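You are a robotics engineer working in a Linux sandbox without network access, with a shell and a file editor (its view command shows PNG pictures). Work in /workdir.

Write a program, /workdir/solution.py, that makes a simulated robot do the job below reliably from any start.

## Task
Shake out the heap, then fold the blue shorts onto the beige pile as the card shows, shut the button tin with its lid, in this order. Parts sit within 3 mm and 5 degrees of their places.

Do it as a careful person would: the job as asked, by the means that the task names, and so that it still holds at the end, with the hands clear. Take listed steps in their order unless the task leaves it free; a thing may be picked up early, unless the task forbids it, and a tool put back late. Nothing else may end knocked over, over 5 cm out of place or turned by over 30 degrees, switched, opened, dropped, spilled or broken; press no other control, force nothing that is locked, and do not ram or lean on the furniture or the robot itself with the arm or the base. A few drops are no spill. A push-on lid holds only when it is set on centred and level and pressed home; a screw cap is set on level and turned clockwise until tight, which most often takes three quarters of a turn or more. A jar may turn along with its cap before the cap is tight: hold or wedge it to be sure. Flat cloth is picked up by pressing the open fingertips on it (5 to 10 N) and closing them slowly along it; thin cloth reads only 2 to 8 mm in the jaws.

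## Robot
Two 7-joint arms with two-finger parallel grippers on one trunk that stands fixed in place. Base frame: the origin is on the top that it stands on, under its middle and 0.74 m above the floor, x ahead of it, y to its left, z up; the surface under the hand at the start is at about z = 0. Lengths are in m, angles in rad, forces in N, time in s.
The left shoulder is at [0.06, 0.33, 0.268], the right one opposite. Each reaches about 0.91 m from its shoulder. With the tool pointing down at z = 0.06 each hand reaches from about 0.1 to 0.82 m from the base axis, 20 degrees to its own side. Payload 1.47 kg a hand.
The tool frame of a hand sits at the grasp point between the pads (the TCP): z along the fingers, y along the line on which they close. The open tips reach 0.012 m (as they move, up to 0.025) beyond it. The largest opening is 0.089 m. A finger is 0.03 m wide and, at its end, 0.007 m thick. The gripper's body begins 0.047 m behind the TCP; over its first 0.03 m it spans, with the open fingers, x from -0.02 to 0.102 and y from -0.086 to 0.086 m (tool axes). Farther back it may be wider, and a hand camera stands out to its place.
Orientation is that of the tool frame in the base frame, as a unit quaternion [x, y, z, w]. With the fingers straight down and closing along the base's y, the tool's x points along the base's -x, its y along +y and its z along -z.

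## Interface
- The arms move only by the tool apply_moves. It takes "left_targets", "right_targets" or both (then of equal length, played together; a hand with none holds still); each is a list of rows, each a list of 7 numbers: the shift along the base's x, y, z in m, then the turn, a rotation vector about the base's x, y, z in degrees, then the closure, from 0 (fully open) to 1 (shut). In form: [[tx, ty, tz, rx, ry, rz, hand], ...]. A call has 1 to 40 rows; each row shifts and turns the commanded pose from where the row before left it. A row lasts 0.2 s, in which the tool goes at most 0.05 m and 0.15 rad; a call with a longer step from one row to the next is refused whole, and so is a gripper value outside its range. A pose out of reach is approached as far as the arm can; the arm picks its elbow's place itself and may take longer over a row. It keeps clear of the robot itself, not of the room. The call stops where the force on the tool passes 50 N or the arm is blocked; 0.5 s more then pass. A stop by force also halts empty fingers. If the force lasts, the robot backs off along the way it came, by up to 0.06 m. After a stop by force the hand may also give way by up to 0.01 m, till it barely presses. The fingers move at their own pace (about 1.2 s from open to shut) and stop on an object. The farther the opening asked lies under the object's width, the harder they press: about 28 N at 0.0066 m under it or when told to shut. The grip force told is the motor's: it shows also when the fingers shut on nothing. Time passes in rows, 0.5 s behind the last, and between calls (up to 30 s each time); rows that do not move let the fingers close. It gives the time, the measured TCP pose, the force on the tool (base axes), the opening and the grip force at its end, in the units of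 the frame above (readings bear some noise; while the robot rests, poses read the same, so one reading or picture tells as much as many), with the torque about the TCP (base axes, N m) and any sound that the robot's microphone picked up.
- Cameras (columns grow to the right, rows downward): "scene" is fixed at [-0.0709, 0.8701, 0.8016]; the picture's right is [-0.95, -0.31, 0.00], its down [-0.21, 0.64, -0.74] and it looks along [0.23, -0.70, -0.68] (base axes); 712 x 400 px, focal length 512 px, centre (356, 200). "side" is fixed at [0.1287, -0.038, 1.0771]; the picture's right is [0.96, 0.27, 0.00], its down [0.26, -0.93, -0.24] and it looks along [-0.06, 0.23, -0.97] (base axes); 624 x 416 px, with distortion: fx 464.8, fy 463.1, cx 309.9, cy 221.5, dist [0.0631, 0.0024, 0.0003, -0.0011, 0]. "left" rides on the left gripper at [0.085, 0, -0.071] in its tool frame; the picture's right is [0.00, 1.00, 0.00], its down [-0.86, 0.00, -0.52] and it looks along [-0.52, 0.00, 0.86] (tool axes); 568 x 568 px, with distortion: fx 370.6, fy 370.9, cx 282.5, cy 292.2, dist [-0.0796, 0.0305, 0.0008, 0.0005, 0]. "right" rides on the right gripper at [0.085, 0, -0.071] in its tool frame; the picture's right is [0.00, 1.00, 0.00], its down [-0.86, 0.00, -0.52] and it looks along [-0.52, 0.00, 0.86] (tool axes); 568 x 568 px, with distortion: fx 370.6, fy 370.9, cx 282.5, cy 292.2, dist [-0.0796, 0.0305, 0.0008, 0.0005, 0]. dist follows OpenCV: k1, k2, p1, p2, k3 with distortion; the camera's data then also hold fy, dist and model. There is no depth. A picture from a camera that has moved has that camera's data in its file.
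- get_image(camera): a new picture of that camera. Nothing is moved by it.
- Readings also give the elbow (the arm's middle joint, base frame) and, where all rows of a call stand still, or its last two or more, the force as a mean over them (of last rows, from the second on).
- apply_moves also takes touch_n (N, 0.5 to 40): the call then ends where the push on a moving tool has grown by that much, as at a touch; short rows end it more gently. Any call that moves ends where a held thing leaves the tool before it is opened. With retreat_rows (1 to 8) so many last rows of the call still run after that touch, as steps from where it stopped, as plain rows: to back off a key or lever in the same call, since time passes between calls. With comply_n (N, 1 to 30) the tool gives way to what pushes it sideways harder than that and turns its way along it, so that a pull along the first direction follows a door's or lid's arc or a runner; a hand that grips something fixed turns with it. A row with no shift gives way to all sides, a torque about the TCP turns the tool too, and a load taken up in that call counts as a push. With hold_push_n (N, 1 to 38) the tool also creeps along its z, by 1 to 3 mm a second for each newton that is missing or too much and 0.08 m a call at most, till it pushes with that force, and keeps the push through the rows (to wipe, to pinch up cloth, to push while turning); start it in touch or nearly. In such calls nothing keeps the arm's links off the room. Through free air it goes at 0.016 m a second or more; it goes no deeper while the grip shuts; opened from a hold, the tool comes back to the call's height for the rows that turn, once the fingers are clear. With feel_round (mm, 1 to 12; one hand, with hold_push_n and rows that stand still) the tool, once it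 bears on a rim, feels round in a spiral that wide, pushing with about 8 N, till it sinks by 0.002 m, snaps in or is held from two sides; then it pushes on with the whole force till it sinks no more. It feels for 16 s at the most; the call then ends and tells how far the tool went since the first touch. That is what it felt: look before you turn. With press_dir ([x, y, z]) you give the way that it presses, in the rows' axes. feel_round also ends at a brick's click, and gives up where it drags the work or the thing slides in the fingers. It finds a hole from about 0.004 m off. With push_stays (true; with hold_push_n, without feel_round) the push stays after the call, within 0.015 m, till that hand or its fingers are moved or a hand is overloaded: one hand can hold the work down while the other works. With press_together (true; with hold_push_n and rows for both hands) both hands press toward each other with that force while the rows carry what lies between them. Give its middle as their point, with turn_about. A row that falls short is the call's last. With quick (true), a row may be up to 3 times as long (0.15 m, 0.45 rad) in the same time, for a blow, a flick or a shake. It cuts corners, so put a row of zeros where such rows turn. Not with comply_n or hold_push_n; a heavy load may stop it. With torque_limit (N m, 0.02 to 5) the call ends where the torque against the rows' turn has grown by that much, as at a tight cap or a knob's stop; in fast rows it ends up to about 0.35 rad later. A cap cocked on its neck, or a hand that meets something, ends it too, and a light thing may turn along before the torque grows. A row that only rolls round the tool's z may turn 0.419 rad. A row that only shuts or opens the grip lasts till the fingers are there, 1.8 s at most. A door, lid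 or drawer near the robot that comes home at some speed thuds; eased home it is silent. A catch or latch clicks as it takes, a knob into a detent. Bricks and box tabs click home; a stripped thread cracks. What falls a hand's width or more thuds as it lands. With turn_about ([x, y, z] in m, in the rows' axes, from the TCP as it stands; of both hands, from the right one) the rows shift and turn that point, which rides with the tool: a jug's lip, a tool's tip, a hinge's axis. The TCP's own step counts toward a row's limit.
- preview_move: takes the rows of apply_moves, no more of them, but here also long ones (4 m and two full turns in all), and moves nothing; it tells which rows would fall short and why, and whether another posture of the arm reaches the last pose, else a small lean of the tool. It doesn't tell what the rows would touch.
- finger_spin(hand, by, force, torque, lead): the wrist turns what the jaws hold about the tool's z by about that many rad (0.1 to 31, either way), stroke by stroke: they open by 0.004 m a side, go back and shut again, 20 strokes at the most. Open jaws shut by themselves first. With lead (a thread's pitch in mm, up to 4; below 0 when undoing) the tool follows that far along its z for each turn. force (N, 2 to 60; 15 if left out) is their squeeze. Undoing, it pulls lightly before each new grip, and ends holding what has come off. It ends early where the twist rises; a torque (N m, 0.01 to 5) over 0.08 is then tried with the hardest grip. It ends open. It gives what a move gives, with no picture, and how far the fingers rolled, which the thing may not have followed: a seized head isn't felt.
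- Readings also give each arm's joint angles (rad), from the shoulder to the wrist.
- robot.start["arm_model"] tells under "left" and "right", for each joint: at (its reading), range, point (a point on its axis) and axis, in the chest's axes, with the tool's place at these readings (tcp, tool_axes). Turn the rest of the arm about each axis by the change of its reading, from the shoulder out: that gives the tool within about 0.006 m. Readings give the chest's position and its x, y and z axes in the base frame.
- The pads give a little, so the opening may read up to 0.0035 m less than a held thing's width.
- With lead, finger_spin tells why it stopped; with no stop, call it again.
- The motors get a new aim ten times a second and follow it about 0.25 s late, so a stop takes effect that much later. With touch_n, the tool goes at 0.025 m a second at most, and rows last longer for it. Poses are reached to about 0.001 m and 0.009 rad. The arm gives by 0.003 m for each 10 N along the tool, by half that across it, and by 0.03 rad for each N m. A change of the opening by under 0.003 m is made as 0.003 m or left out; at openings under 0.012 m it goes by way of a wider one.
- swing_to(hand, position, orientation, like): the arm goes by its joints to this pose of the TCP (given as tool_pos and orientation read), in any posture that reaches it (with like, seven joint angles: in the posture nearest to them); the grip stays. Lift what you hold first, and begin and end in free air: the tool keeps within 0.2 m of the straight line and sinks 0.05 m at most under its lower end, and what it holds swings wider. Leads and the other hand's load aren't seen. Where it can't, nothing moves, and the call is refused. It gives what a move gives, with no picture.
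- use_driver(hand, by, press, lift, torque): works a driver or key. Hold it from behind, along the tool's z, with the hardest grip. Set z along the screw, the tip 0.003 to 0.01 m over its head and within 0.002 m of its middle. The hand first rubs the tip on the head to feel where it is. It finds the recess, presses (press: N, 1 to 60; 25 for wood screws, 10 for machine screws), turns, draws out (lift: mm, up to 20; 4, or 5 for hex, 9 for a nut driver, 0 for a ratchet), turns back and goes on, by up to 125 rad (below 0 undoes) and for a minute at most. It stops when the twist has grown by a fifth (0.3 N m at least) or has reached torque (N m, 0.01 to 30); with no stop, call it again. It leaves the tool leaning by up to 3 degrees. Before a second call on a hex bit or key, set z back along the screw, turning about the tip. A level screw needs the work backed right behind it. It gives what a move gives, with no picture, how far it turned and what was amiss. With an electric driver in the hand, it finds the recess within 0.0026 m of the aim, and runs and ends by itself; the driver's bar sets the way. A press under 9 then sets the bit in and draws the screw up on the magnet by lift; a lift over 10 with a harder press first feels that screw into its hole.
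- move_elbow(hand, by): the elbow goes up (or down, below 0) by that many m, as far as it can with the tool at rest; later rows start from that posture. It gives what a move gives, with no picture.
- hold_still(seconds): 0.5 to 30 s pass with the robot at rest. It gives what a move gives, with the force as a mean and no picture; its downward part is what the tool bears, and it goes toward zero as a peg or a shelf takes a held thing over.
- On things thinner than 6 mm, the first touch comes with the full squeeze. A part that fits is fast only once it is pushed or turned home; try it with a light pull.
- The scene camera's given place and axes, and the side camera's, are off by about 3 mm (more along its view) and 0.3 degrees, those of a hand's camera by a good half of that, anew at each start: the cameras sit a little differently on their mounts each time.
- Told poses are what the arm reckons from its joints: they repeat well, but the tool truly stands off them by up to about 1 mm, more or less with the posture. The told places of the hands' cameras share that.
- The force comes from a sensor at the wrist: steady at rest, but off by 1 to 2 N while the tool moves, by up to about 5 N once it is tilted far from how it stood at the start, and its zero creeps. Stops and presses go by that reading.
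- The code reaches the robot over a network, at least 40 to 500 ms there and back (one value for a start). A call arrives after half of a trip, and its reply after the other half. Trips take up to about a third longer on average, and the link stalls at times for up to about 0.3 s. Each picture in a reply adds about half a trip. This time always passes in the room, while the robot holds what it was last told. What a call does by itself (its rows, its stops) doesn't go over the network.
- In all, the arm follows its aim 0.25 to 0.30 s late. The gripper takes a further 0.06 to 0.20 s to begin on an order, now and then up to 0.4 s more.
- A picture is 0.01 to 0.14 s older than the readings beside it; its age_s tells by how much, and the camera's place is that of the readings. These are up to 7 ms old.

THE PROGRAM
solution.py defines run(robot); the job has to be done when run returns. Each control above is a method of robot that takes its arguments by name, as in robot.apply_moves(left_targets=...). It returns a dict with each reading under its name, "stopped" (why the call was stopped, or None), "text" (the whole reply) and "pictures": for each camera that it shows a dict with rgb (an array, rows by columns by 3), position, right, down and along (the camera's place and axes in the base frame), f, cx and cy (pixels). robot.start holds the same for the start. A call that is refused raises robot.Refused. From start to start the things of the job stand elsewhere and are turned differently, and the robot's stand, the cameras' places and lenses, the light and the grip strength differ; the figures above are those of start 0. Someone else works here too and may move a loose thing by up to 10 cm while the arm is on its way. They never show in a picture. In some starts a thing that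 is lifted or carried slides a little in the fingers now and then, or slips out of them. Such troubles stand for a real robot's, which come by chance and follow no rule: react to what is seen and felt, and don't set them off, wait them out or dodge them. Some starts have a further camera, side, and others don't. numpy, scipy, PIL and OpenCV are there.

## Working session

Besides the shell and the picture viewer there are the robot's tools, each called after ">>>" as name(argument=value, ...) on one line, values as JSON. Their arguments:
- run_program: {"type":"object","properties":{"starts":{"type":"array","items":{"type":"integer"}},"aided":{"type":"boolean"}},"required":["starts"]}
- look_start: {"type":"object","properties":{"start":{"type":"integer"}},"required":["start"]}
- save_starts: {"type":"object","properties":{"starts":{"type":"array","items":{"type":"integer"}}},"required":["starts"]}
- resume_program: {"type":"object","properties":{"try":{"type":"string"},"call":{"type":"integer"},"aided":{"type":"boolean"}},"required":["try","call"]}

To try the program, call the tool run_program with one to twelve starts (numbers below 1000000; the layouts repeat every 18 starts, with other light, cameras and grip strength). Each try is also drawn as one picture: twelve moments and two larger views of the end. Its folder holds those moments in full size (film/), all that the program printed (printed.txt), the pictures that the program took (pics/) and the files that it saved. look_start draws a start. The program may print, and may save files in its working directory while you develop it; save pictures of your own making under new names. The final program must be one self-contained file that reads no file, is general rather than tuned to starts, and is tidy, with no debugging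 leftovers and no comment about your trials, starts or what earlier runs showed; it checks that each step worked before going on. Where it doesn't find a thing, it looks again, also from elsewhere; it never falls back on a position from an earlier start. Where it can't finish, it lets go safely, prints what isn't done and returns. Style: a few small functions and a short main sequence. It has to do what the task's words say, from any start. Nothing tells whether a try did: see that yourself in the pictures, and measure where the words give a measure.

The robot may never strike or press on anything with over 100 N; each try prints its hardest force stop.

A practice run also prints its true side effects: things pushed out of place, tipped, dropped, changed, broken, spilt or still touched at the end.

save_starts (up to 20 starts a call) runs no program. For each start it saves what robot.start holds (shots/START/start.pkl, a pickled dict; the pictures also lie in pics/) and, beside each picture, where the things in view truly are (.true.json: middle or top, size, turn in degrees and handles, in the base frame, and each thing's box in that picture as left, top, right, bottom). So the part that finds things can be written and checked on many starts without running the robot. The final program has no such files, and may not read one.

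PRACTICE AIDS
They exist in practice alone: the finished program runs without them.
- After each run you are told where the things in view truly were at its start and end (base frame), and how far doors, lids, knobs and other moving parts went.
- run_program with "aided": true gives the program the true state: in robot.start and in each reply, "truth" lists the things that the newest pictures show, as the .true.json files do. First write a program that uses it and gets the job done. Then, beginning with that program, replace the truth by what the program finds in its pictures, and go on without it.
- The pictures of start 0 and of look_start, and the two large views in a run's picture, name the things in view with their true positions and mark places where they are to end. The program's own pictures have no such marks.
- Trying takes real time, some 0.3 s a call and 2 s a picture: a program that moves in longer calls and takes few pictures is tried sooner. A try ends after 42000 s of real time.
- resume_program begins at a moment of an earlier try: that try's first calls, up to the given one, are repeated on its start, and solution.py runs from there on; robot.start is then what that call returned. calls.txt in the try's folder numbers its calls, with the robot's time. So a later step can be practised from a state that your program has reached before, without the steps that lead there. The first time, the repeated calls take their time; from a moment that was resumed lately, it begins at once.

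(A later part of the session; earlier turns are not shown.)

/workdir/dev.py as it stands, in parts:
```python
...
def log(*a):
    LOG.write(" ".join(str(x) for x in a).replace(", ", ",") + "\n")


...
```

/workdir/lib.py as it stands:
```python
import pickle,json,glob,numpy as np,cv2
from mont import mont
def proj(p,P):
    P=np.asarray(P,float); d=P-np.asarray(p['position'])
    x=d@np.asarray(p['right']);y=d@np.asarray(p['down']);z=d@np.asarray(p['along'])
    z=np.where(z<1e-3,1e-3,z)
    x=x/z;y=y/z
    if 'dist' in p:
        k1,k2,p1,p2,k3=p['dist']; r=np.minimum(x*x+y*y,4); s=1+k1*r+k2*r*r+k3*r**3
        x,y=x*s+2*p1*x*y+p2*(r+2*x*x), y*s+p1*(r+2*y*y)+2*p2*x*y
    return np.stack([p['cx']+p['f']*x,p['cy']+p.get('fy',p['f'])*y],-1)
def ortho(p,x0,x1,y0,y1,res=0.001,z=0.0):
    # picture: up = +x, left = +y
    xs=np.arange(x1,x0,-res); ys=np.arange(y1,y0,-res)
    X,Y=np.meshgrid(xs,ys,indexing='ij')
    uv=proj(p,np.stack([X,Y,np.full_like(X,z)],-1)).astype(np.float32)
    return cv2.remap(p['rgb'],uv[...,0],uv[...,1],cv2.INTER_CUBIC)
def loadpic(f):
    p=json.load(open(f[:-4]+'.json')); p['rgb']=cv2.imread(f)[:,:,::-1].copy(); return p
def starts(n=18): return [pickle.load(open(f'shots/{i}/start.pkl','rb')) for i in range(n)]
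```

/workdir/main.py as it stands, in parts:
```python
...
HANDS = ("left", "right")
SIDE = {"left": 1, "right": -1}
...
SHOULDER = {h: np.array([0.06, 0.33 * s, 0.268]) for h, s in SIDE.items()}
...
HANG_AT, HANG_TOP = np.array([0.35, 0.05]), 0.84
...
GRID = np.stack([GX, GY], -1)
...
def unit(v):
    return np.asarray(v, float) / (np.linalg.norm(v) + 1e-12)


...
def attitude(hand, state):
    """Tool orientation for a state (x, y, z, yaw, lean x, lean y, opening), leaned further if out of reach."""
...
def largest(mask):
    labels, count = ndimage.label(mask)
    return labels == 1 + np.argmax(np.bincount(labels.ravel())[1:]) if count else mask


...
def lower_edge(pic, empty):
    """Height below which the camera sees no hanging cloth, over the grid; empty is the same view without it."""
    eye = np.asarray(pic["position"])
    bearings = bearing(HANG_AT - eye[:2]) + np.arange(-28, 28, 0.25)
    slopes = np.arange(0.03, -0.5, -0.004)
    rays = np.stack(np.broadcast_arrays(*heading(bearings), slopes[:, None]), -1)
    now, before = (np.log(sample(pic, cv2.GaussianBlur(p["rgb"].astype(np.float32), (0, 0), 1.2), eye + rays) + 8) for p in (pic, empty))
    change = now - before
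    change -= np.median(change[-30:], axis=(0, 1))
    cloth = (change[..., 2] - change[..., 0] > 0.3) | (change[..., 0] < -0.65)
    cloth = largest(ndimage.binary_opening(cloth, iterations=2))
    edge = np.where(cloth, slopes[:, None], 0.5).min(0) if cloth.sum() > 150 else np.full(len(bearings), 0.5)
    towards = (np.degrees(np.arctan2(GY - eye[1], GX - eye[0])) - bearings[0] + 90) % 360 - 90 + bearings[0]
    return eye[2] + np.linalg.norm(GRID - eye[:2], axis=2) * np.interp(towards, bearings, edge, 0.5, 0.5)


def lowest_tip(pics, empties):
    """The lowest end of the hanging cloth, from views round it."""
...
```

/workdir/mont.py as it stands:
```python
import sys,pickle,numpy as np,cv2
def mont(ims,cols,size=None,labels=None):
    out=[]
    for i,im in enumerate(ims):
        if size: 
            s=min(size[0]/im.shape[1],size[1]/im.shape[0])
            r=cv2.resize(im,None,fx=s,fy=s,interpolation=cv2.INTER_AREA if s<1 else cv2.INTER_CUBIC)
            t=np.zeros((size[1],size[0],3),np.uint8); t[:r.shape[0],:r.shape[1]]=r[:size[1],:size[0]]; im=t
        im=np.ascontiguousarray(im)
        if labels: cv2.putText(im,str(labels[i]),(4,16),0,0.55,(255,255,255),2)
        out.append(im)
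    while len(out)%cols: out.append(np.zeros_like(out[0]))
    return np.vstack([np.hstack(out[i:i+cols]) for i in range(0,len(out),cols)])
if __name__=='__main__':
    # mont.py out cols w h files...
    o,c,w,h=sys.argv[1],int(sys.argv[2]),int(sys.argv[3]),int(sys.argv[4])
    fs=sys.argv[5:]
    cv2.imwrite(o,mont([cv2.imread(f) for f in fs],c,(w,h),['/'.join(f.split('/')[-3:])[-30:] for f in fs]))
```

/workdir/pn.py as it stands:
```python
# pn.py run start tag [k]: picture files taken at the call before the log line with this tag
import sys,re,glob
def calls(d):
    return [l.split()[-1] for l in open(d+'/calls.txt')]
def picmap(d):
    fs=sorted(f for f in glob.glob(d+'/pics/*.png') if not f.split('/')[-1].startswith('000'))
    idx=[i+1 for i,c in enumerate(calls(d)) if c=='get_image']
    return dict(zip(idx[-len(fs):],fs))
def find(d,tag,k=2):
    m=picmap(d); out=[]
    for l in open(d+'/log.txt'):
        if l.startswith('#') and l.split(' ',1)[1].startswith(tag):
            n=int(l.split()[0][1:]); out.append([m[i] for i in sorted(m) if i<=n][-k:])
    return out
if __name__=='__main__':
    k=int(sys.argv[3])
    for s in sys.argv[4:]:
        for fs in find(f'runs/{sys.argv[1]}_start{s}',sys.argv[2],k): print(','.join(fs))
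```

```bash
cd /workdir; cat > t.py <<'E'
import numpy as np,kin
G={}; exec(open('main.py').read(),G); globals().update(G)
for h in HANDS:
  for lean in (85,60,30,0):
    q=np.array([0.9,-0.3,0,1.5,0,1.2,0]); o=''
    for z in (0.46,0.58,0.68,0.76,0.80,0.84):
        s=np.array([*HANG_AT,z,60*SIDE[h],*(lean*unit(HANG_AT-SHOULDER[h][:2])),0]); R=attitude(h,s)
        q,e=kin.ik(h,s[:3],R,q); q,e=kin.ik(h,s[:3],R,q)
        o+=f' | z{z} lean {np.degrees(np.arccos(-R.apply([0,0,1])[2])):.0f} q2 {q[1]:.2f} q4 {q[3]:.2f} q5 {q[4]:.1f} q6 {q[5]:.2f}'
    print(h,lean,o)
E
python3 t.py; cat runs/018_start3/pics/030_left.json | head -c 700; ls runs/018_start3
```

```text
left 85  | z0.46 lean 85 q2 -0.86 q4 2.52 q5 2.7 q6 0.01 | z0.58 lean 85 q2 -0.72 q4 2.09 q5 2.6 q6 -0.33 | z0.68 lean 85 q2 -0.53 q4 1.63 q5 2.7 q6 -0.60 | z0.76 lean 85 q2 -0.28 q4 1.09 q5 3.0 q6 -0.85 | z0.8 lean 85 q2 -0.02 q4 0.58 q5 3.1 q6 -1.09 | z0.84 lean 85 q2 -0.25 q4 0.50 q5 1.8 q6 -1.26
left 60  | z0.46 lean 60 q2 -0.91 q4 2.62 q5 0.1 q6 0.38 | z0.58 lean 60 q2 -0.81 q4 2.22 q5 0.0 q6 0.68 | z0.68 lean 60 q2 -0.65 q4 1.82 q5 0.0 q6 0.92 | z0.76 lean 60 q2 -0.45 q4 1.40 q5 0.0 q6 1.15 | z0.8 lean 60 q2 -0.31 q4 1.11 q5 -0.0 q6 1.30 | z0.84 lean 66 q2 -0.26 q4 1.00 q5 -0.0 q6 1.25
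left 30  | z0.46 lean 30 q2 -0.61 q4 2.12 q5 0.0 q6 1.10 | z0.58 lean 30 q2 -0.43 q4 1.62 q5 0.0 q6 1.43 | z0.68 lean 31 q2 -0.15 q4 0.99 q5 0.0 q6 1.76 | z0.76 lean 48 q2 -0.21 q4 0.96 q5 -0.0 q6 1.55 | z0.8 lean 57 q2 -0.24 q4 0.98 q5 -0.0 q6 1.41 | z0.84 lean 66 q2 -0.26 q4 1.00 q5 -0.0 q6 1.25
left 0  | z0.46 lean 0 q2 -0.16 q4 1.54 q5 0.0 q6 1.76 | z0.58 lean 7 q2 0.01 q4 0.97 q5 0.0 q6 2.04 | z0.68 lean 31 q2 -0.15 q4 0.99 q5 -0.0 q6 1.76 | z0.76 lean 48 q2 -0.21 q4 0.96 q5 -0.0 q6 1.55 | z0.8 lean 57 q2 -0.24 q4 0.98 q5 -0.0 q6 1.41 | z0.84 lean 66 q2 -0.26 q4 1.00 q5 -0.0 q6 1.25
right 85  | z0.46 lean 85 q2 -0.57 q4 2.32 q5 3.0 q6 0.10 | z0.58 lean 85 q2 -0.48 q4 1.92 q5 3.0 q6 -0.23 | z0.68 lean 85 q2 -0.31 q4 1.45 q5 3.1 q6 -0.52 | z0.76 lean 85 q2 -0.03 q4 0.83 q5 3.1 q6 -0.85 | z0.8 lean 85 q2 -0.24 q4 0.69 q5 2.2 q6 -1.00 | z0.84 lean 85 q2 -0.24 q4 0.66 q5 2.1 q6 -0.95
right 60  | z0.46 lean 60 q2 -0.61 q4 2.46 q5 0.1 q6 0.24 | z0.58 lean 60 q2 -0.56 q4 2.09 q5 0.0 q6 0.57 | z0.68 lean 60 q2 -0.43 q4 1.68 q5 0.0 q6 0.84 | z0.76 lean 60 q2 -0.24 q4 1.23 q5 0.0 q6 1.10 | z0.8 lean 62 q2 -0.12 q4 0.97 q5 0.0 q6 1.21 | z0.84 lean 71 q2 -0.14 q4 0.99 q5 0.0 q6 1.05
right 30  | z0.46 lean 30 q2 -0.36 q4 1.94 q5 0.0 q6 1.04 | z0.58 lean 30 q2 -0.20 q4 1.42 q5 0.0 q6 1.40 | z0.68 lean 37 q2 -0.03 q4 0.96 q5 0.0 q6 1.57 | z0.76 lean 54 q2 -0.11 q4 0.99 q5 0.0 q6 1.32 | z0.8 lean 62 q2 -0.12 q4 0.97 q5 0.0 q6 1.21 | z0.84 lean 71 q2 -0.14 q4 0.99 q5 0.0 q6 1.05
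right 0  | z0.46 lean 0 q2 0.12 q4 1.22 q5 0.0 q6 1.80 | z0.58 lean 17 q2 0.08 q4 0.98 q5 0.0 q6 1.79 | z0.68 lean 37 q2 -0.03 q4 0.96 q5 0.0 q6 1.57 | z0.76 lean 54 q2 -0.11 q4 0.99 q5 0.0 q6 1.32 | z0.8 lean 62 q2 -0.12 q4 0.97 q5 0.0 q6 1.21 | z0.84 lean 71 q2 -0.14 q4 0.99 q5 0.0 q6 1.05
{"position": [0.2935, 0.3742, 0.1207], "right": [0.9846, 0.175, -0.0009], "down": [0.0278, -0.1515, 0.9881], "along": [0.1727, -0.9728, -0.154], "f": 370.6, "cx": 282.5, "cy": 292.2, "fy": 370.9, "dist": [-0.0796, 0.0305, 0.0008, 0.0005, 0], "model": "radial", "age_s": 0.04}calls.txt
film
film.png
log.txt
pics
printed.txt
solution.py
```

```bash
cd /workdir; cat > tips.py <<'E'
import sys,re,glob,numpy as np
from lib import loadpic
from pn import picmap
def cases(run,starts=None):
    for d in sorted(glob.glob(f'runs/{run}_start*')):
        if starts and d.split('start')[1] not in starts: continue
        m=picmap(d); first=None
        for l in open(d+'/log.txt'):
            if re.match(r'#\d+ hang',l) and first is None: first=int(l.split()[0][1:])
            if re.match(r'#\d+ tip',l):
                n=int(l.split()[0][1:]); T=np.array(eval(re.search(r'TRUE (\[\[.*?\]\])',l)[1]))
                yield d,n,[m[i] for i in sorted(m) if i<=n][-3:],[m[i] for i in sorted(m) if i<first][-3:][::-1],T
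                first=None
E
cat > t2.py <<'E'
import numpy as np,cv2
from tips import *
from lib import *
G={}; exec(open('main.py').read(),G); globals().update(G)
d,n,fs,es,T=next(cases('018',['13']))
ims=[];maps=[]
for f,e in zip(fs,es):
    p=loadpic(f); im=p['rgb'][::-1,::-1,::-1].copy()
    for q,c in ((T[0],(0,255,0)),(T[3],(0,255,255)),([.356,-.074,.038],(0,0,255))):
        u=567-proj(p,q); cv2.circle(im,tuple(u.astype(int)),5,c,1)
    ims.append(im[100:450]); h=lower_edge(p,loadpic(e)); maps.append(h)
w=(slice(90,260),slice(270,440))
for h in maps+[np.max(maps,0)]:
    ims.append(cv2.resize(cv2.applyColorMap(np.clip((h[w][::-1,::-1]-0.02)/0.1*255,0,255).astype(np.uint8),cv2.COLORMAP_JET),(350,350)))
cv2.imwrite('v/a.png',np.vstack([np.hstack(ims[:3]),np.pad(np.hstack(ims[3:]),((0,0),(0,304),(0,0)))]))
E
python3 t2.py
```

```text
(no output)
```

View /workdir/v/a.png

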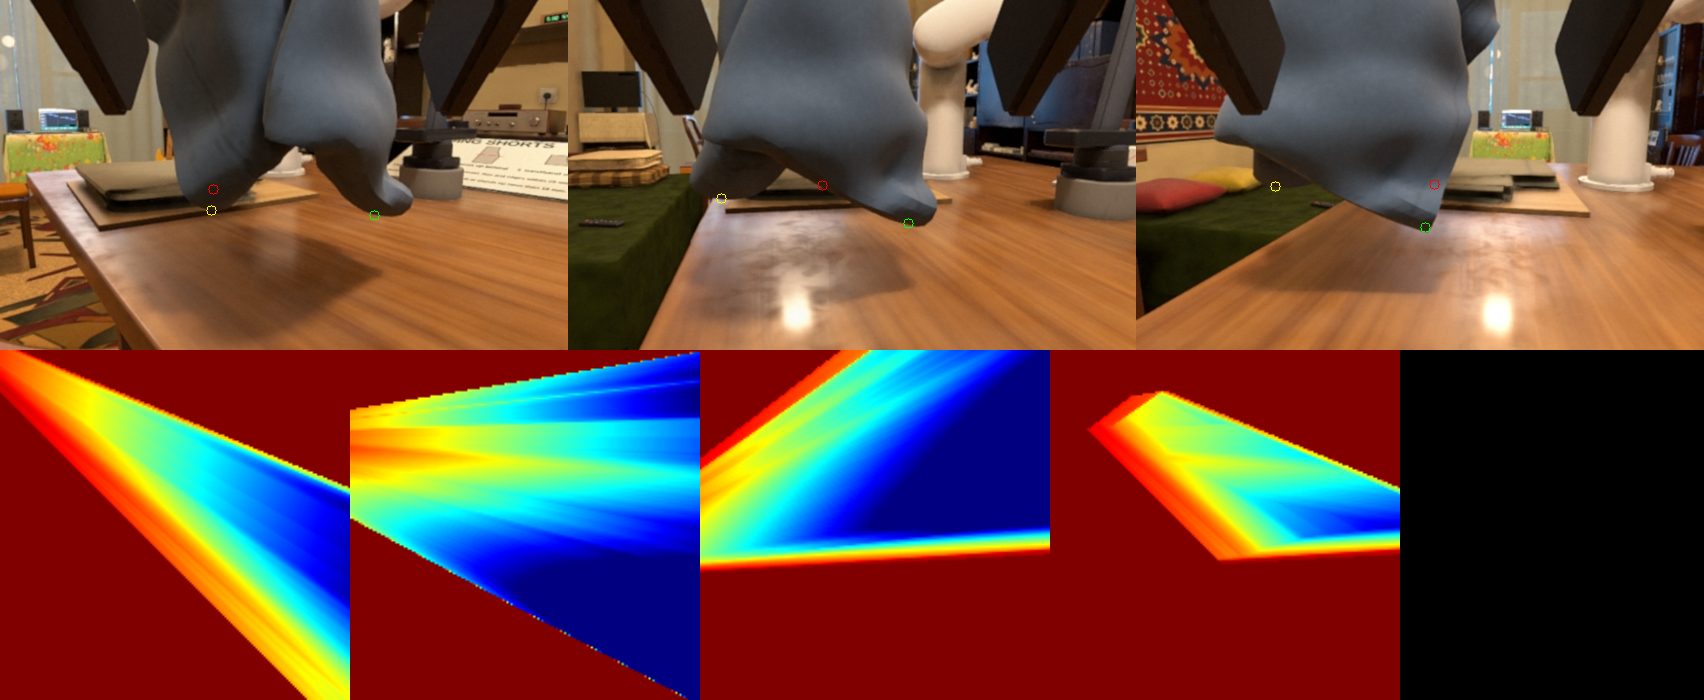

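```bash
cd /workdir; python3 - <<'E'
s=open('main.py').read()
s=s.replace('''    cloth = largest(ndimage.binary_opening(cloth, iterations=2))
    edge = np.where(cloth, slopes[:, None], 0.5).min(0) if cloth.sum() > 150 else np.full(len(bearings), 0.5)
''','''    labels = ndimage.label(ndimage.binary_opening(cloth, iterations=2))[0]
    hanging = (labels > 0) & np.isin(labels, labels[:5]) & (np.bincount(labels.ravel())[labels] > 100)
    edge = np.where(hanging, slopes[:, None], 0.5).min(0)
''')
open('main.py','w').write(s)
E
cat > t.py <<'E'
import numpy as np,cv2
from tips import *
from lib import *
G={}; exec(open('main.py').read(),G); globals().update(G)
for d,n,fs,es,T in cases('018'):
    P_=[loadpic(f) for f in fs]; E=[loadpic(f) for f in es]
    tip=lowest_tip(P_,E); o=np.argsort(T[:,2]); 
    H=np.array([ndimage.gaussian_filter(lower_edge(*p),1.5) for p in zip(P_,E)]); s=''
    for lam in (0.3,0.6):
        b=H.max(0)+lam*(H.max(0)-H.min(0)); b[np.linalg.norm(GRID-HANG_AT,axis=2)>0.15]=1
        low=np.unravel_index(b.argmin(),b.shape); s+=' lam %3.0f'%(1000*np.linalg.norm(GRID[low]-T[o[0],:2]))
    print(d[14:],n,'low',o[0],'gap to next %.0f'%(1000*(T[o[1],2]-T[o[0],2])),'err',np.round(1000*(tip-T[o[0]])),s)
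E
python3 t.py
```

```text
0 25 low 1 gap to next 144 err [-3. -4. -2.]  lam  18 lam  18
0 43 low 0 gap to next 41 err [-3. -1.  3.]  lam  17 lam  15
1 25 low 1 gap to next 140 err [-11.  12.   3.]  lam   7 lam  13
1 45 low 0 gap to next 27 err [ 7. -4.  3.]  lam   1 lam   1
11 29 low 0 gap to next 21 err [-8. -2.  3.]  lam  20 lam  20
13 27 low 0 gap to next 20 err [  23. -210.   -9.]  lam 234 lam 224
13 47 low 1 gap to next 40 err [ 5. -5.  2.]  lam  16 lam  13
17 29 low 0 gap to next 19 err [-4. -3.  4.]  lam  18 lam  18
2 25 low 1 gap to next 153 err [2. 3. 3.]  lam  12 lam  12
2 45 low 0 gap to next 36 err [-14.  24.   1.]  lam  52 lam  50
2 63 low 0 gap to next 35 err [-15.  23.   2.]  lam  46 lam  46
2 81 low 0 gap to next 34 err [-10.  21.   1.]  lam  45 lam  45
3 25 low 1 gap to next 130 err [  2. -10.   3.]  lam  17 lam  17
3 45 low 0 gap to next 23 err [4. 6. 2.]  lam  20 lam  20
3 79 low 1 gap to next 29 err [ -33. -115.   21.]  lam 127 lam 123
3 97 low 1 gap to next 29 err [-11.   4.   8.]  lam   9 lam   9
3 115 low 1 gap to next 30 err [-12.  -2.   5.]  lam  15 lam  15
4 29 low 0 gap to next 22 err [-8. -6.  6.]  lam  17 lam  17
5 27 low 1 gap to next 136 err [-7. -8.  0.]  lam   9 lam   9
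5 47 low 0 gap to next 22 err [2. 9. 0.]  lam  15 lam   8
5 67 low 1 gap to next 30 err [ -7. -19.   1.]  lam  54 lam  55
6 25 low 1 gap to next 136 err [-5. -4.  2.]  lam  25 lam   9
6 45 low 0 gap to next 27 err [ 4. -7.  4.]  lam  11 lam   9
8 29 low 0 gap to next 23 err [-5. -8.  4.]  lam  10 lam  10
9 29 low 0 gap to next 25 err [-2. 10.  4.]  lam  34 lam  38
```

```bash
cd /workdir; sed -i 's/np.isin(labels, labels\[:5\])/np.isin(labels, labels[slopes > -0.12])/' main.py; cat > t2.py <<'E'
import numpy as np,cv2
from tips import *
from lib import *
src=open('main.py').read().replace("    edge = np.where(hanging,","    DBG.append((np.exp(now)-8,cloth,hanging))\n    edge = np.where(hanging,")
G={'DBG':[]}; exec(src,G); globals().update(G)
for d,n,fs,es,T in cases('018',['13','2','5','3']):
    if (d[14:],n) not in (('13',27),('2',45),('5',67),('3',79)): continue
    tip=lowest_tip([loadpic(f) for f in fs],[loadpic(f) for f in es]); print(d,n,np.round(1000*(tip-T[T[:,2].argmin()])))
ims=[]
for im,c,h in DBG:
    im=np.clip(im,0,255).astype(np.uint8)[:,::-1,::-1]; im=cv2.resize(im,None,fx=2.5,fy=2)
    for m,col in((c,(0,0,255)),(h,(0,255,0))):
        cv2.drawContours(im,cv2.findContours(cv2.resize(m[:,::-1].astype(np.uint8),None,fx=2.5,fy=2,interpolation=0),1,1)[0],-1,col,1)
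    ims.append(im)
cv2.imwrite('v/a.png',mont(ims,3))
E
python3 t2.py
```

```text
runs/018_start13 27 [  23. -210.   -9.]
runs/018_start2 45 [-14.  24.   1.]
runs/018_start3 79 [-11. -13.   6.]
runs/018_start5 67 [ -7. -19.   1.]
```

View /workdir/v/a.png

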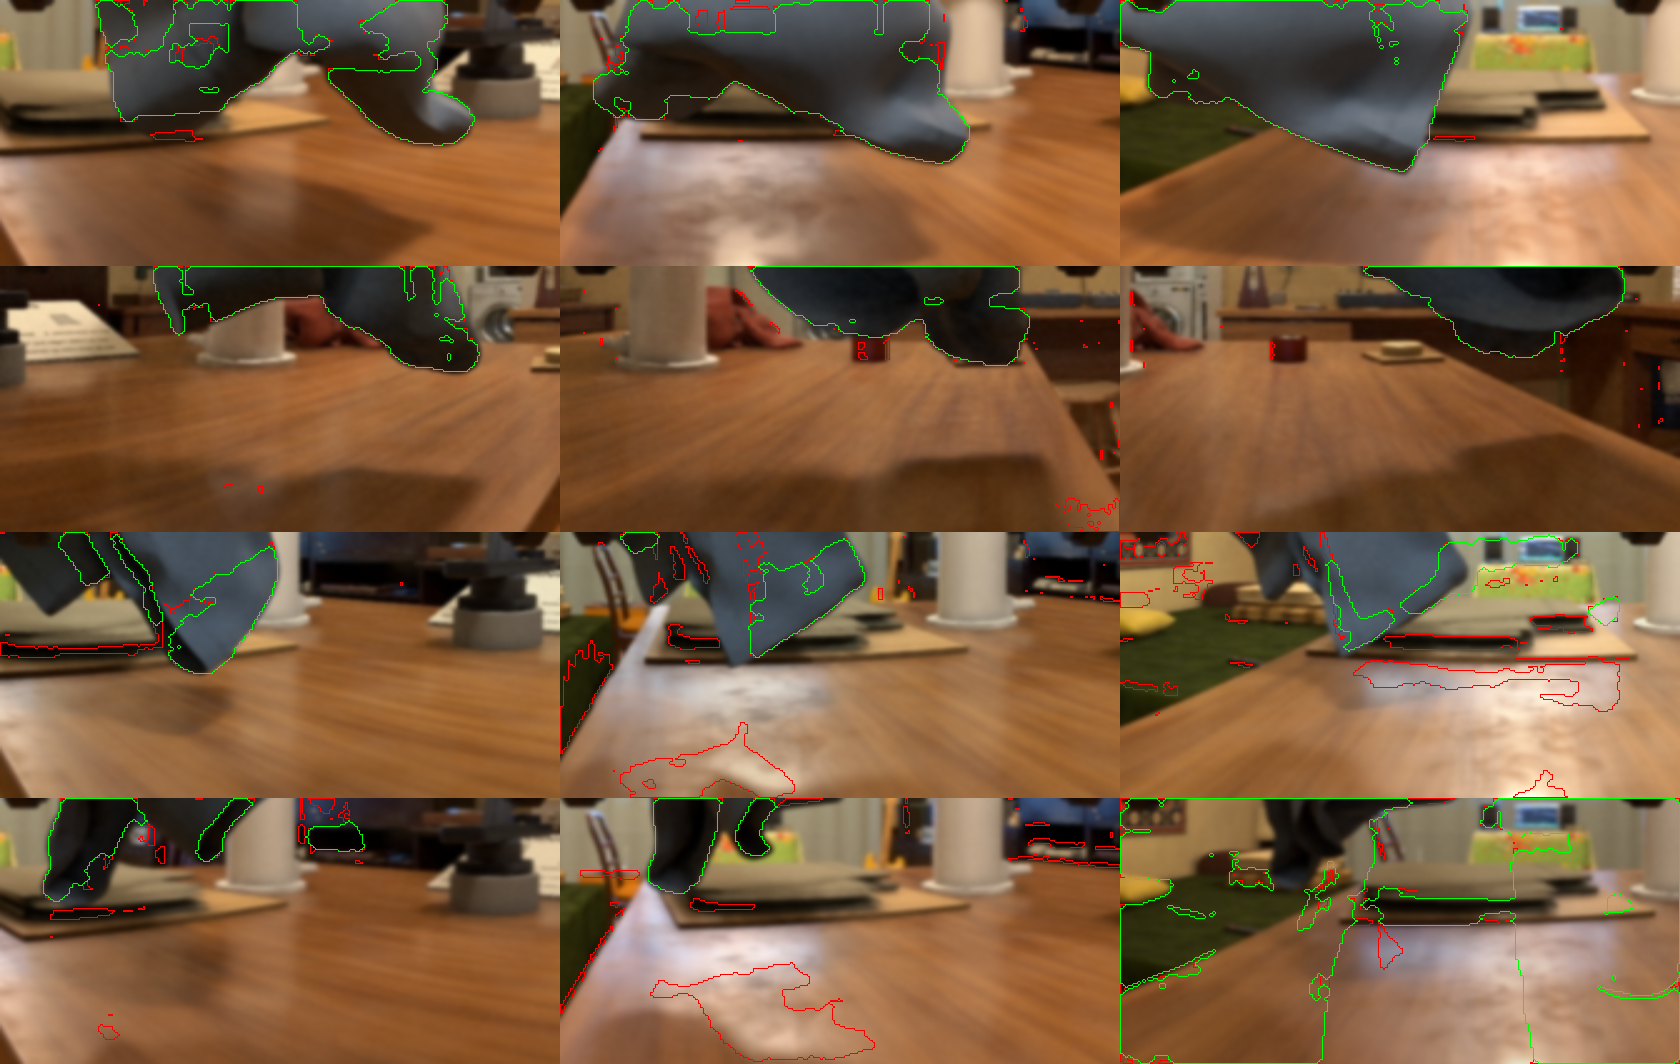

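```bash
cd /workdir; cat > t.py <<'E'
import numpy as np,cv2
from tips import *
from lib import *
G={}; exec(open('main.py').read(),G); globals().update(G)
for d,n,fs,es,T in cases('018'):
    if (d[14:],n) in (('3',79),('3',97),('3',115),('5',67)): continue
    P_=[loadpic(f) for f in fs]; E=[loadpic(f) for f in es]
    o=np.argsort(T[:,2]); 
    H=np.array([ndimage.gaussian_filter(lower_edge(*p),1.5) for p in zip(P_,E)]); s=''
    near=np.linalg.norm(GRID-T[o[0],:2],axis=2); R=np.linalg.norm(GRID-HANG_AT,axis=2)
    for lam,mu in ((0,0),(0.5,0),(1,0),(0.5,0.15),(1,0.15)):
        b=H.max(0)+lam*(H.max(0)-H.mean(0))+mu*np.maximum(R-0.09,0); b[R>0.15]=1
        s+=' %5.0f'%(1000*(b[near>0.07].min()-b[near<0.035].min()))
    print(d[14:],n,'R %.0f'%(1000*np.linalg.norm(T[o[0],:2]-HANG_AT)),'z %.0f'%(1000*T[o[0],2]),'margins',s)
E
python3 t.py
```

```text
0 25 R 13 z 70 margins     28    34    40    34    40
0 43 R 45 z 76 margins     28    31    33    35    37
1 25 R 94 z 67 margins     13    18    22    17    22
1 45 R 34 z 61 margins      8    12    15    12    15
11 29 R 97 z 88 margins     18    18    18    18    18
13 27 R 88 z 47 margins    -18   -18   -17   -10   -10
13 47 R 74 z 66 margins     31    33    33    37    37
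17 29 R 100 z 90 margins     20    20    20    20    20
2 25 R 31 z 78 margins     25    30    35    31    35
2 45 R 96 z 60 margins      2     4     5     8    10
2 63 R 89 z 60 margins      5     8    10    12    15
2 81 R 92 z 59 margins      3     5     7     8    10
3 25 R 91 z 46 margins     14    20    25    22    28
3 45 R 65 z 59 margins     14    18    22    18    22
4 29 R 92 z 81 margins     18    18    18    18    18
5 27 R 61 z 78 margins      7     9    12     9    12
5 47 R 25 z 73 margins      7     9    12     9    12
6 25 R 86 z 47 margins      8    11    15    14    17
6 45 R 7 z 58 margins     25    24    24    27    27
8 29 R 96 z 86 margins     22    22    22    22    22
9 29 R 77 z 72 margins      9    12    15    13    16
```

```bash
cd /workdir; ls; wc -l main.py dev.py mk.py; cat mk.py
```

```text
band.py
base.py
core.py
crop.py
dbg.py
dev.py
dry.py
dry2.py
dual.py
e.py
e_kin.py
e_lid.py
fake.py
fake1.py
fin.py
hangs.py
kin.py
lg.py
lib.py
log.txt
main.py
mk.py
mock.py
mont.py
old
ov.py
pics
pile.py
pn.py
runs
seg.py
shots
solution.py
start0
t.py
t2.py
tips.py
tr.py
v
  742 main.py
  146 dev.py
    6 mk.py
  894 total
import sys,pickle
"""mk.py '{start: {...}}' : builds solution.py = main + dev + variants"""
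V=eval(sys.argv[1]) if len(sys.argv)>1 else {}
keys={round(pickle.load(open(f'shots/{n}/start.pkl','rb'))['right_tool_pos'][2],4):v for n,v in V.items()}
assert len(keys)==len(V)
open('solution.py','w').write(open('main.py').read()+open('dev.py').read()+f'VARIANTS = {keys!r}\n'+(sys.argv[2] if len(sys.argv)>2 else ''))
```

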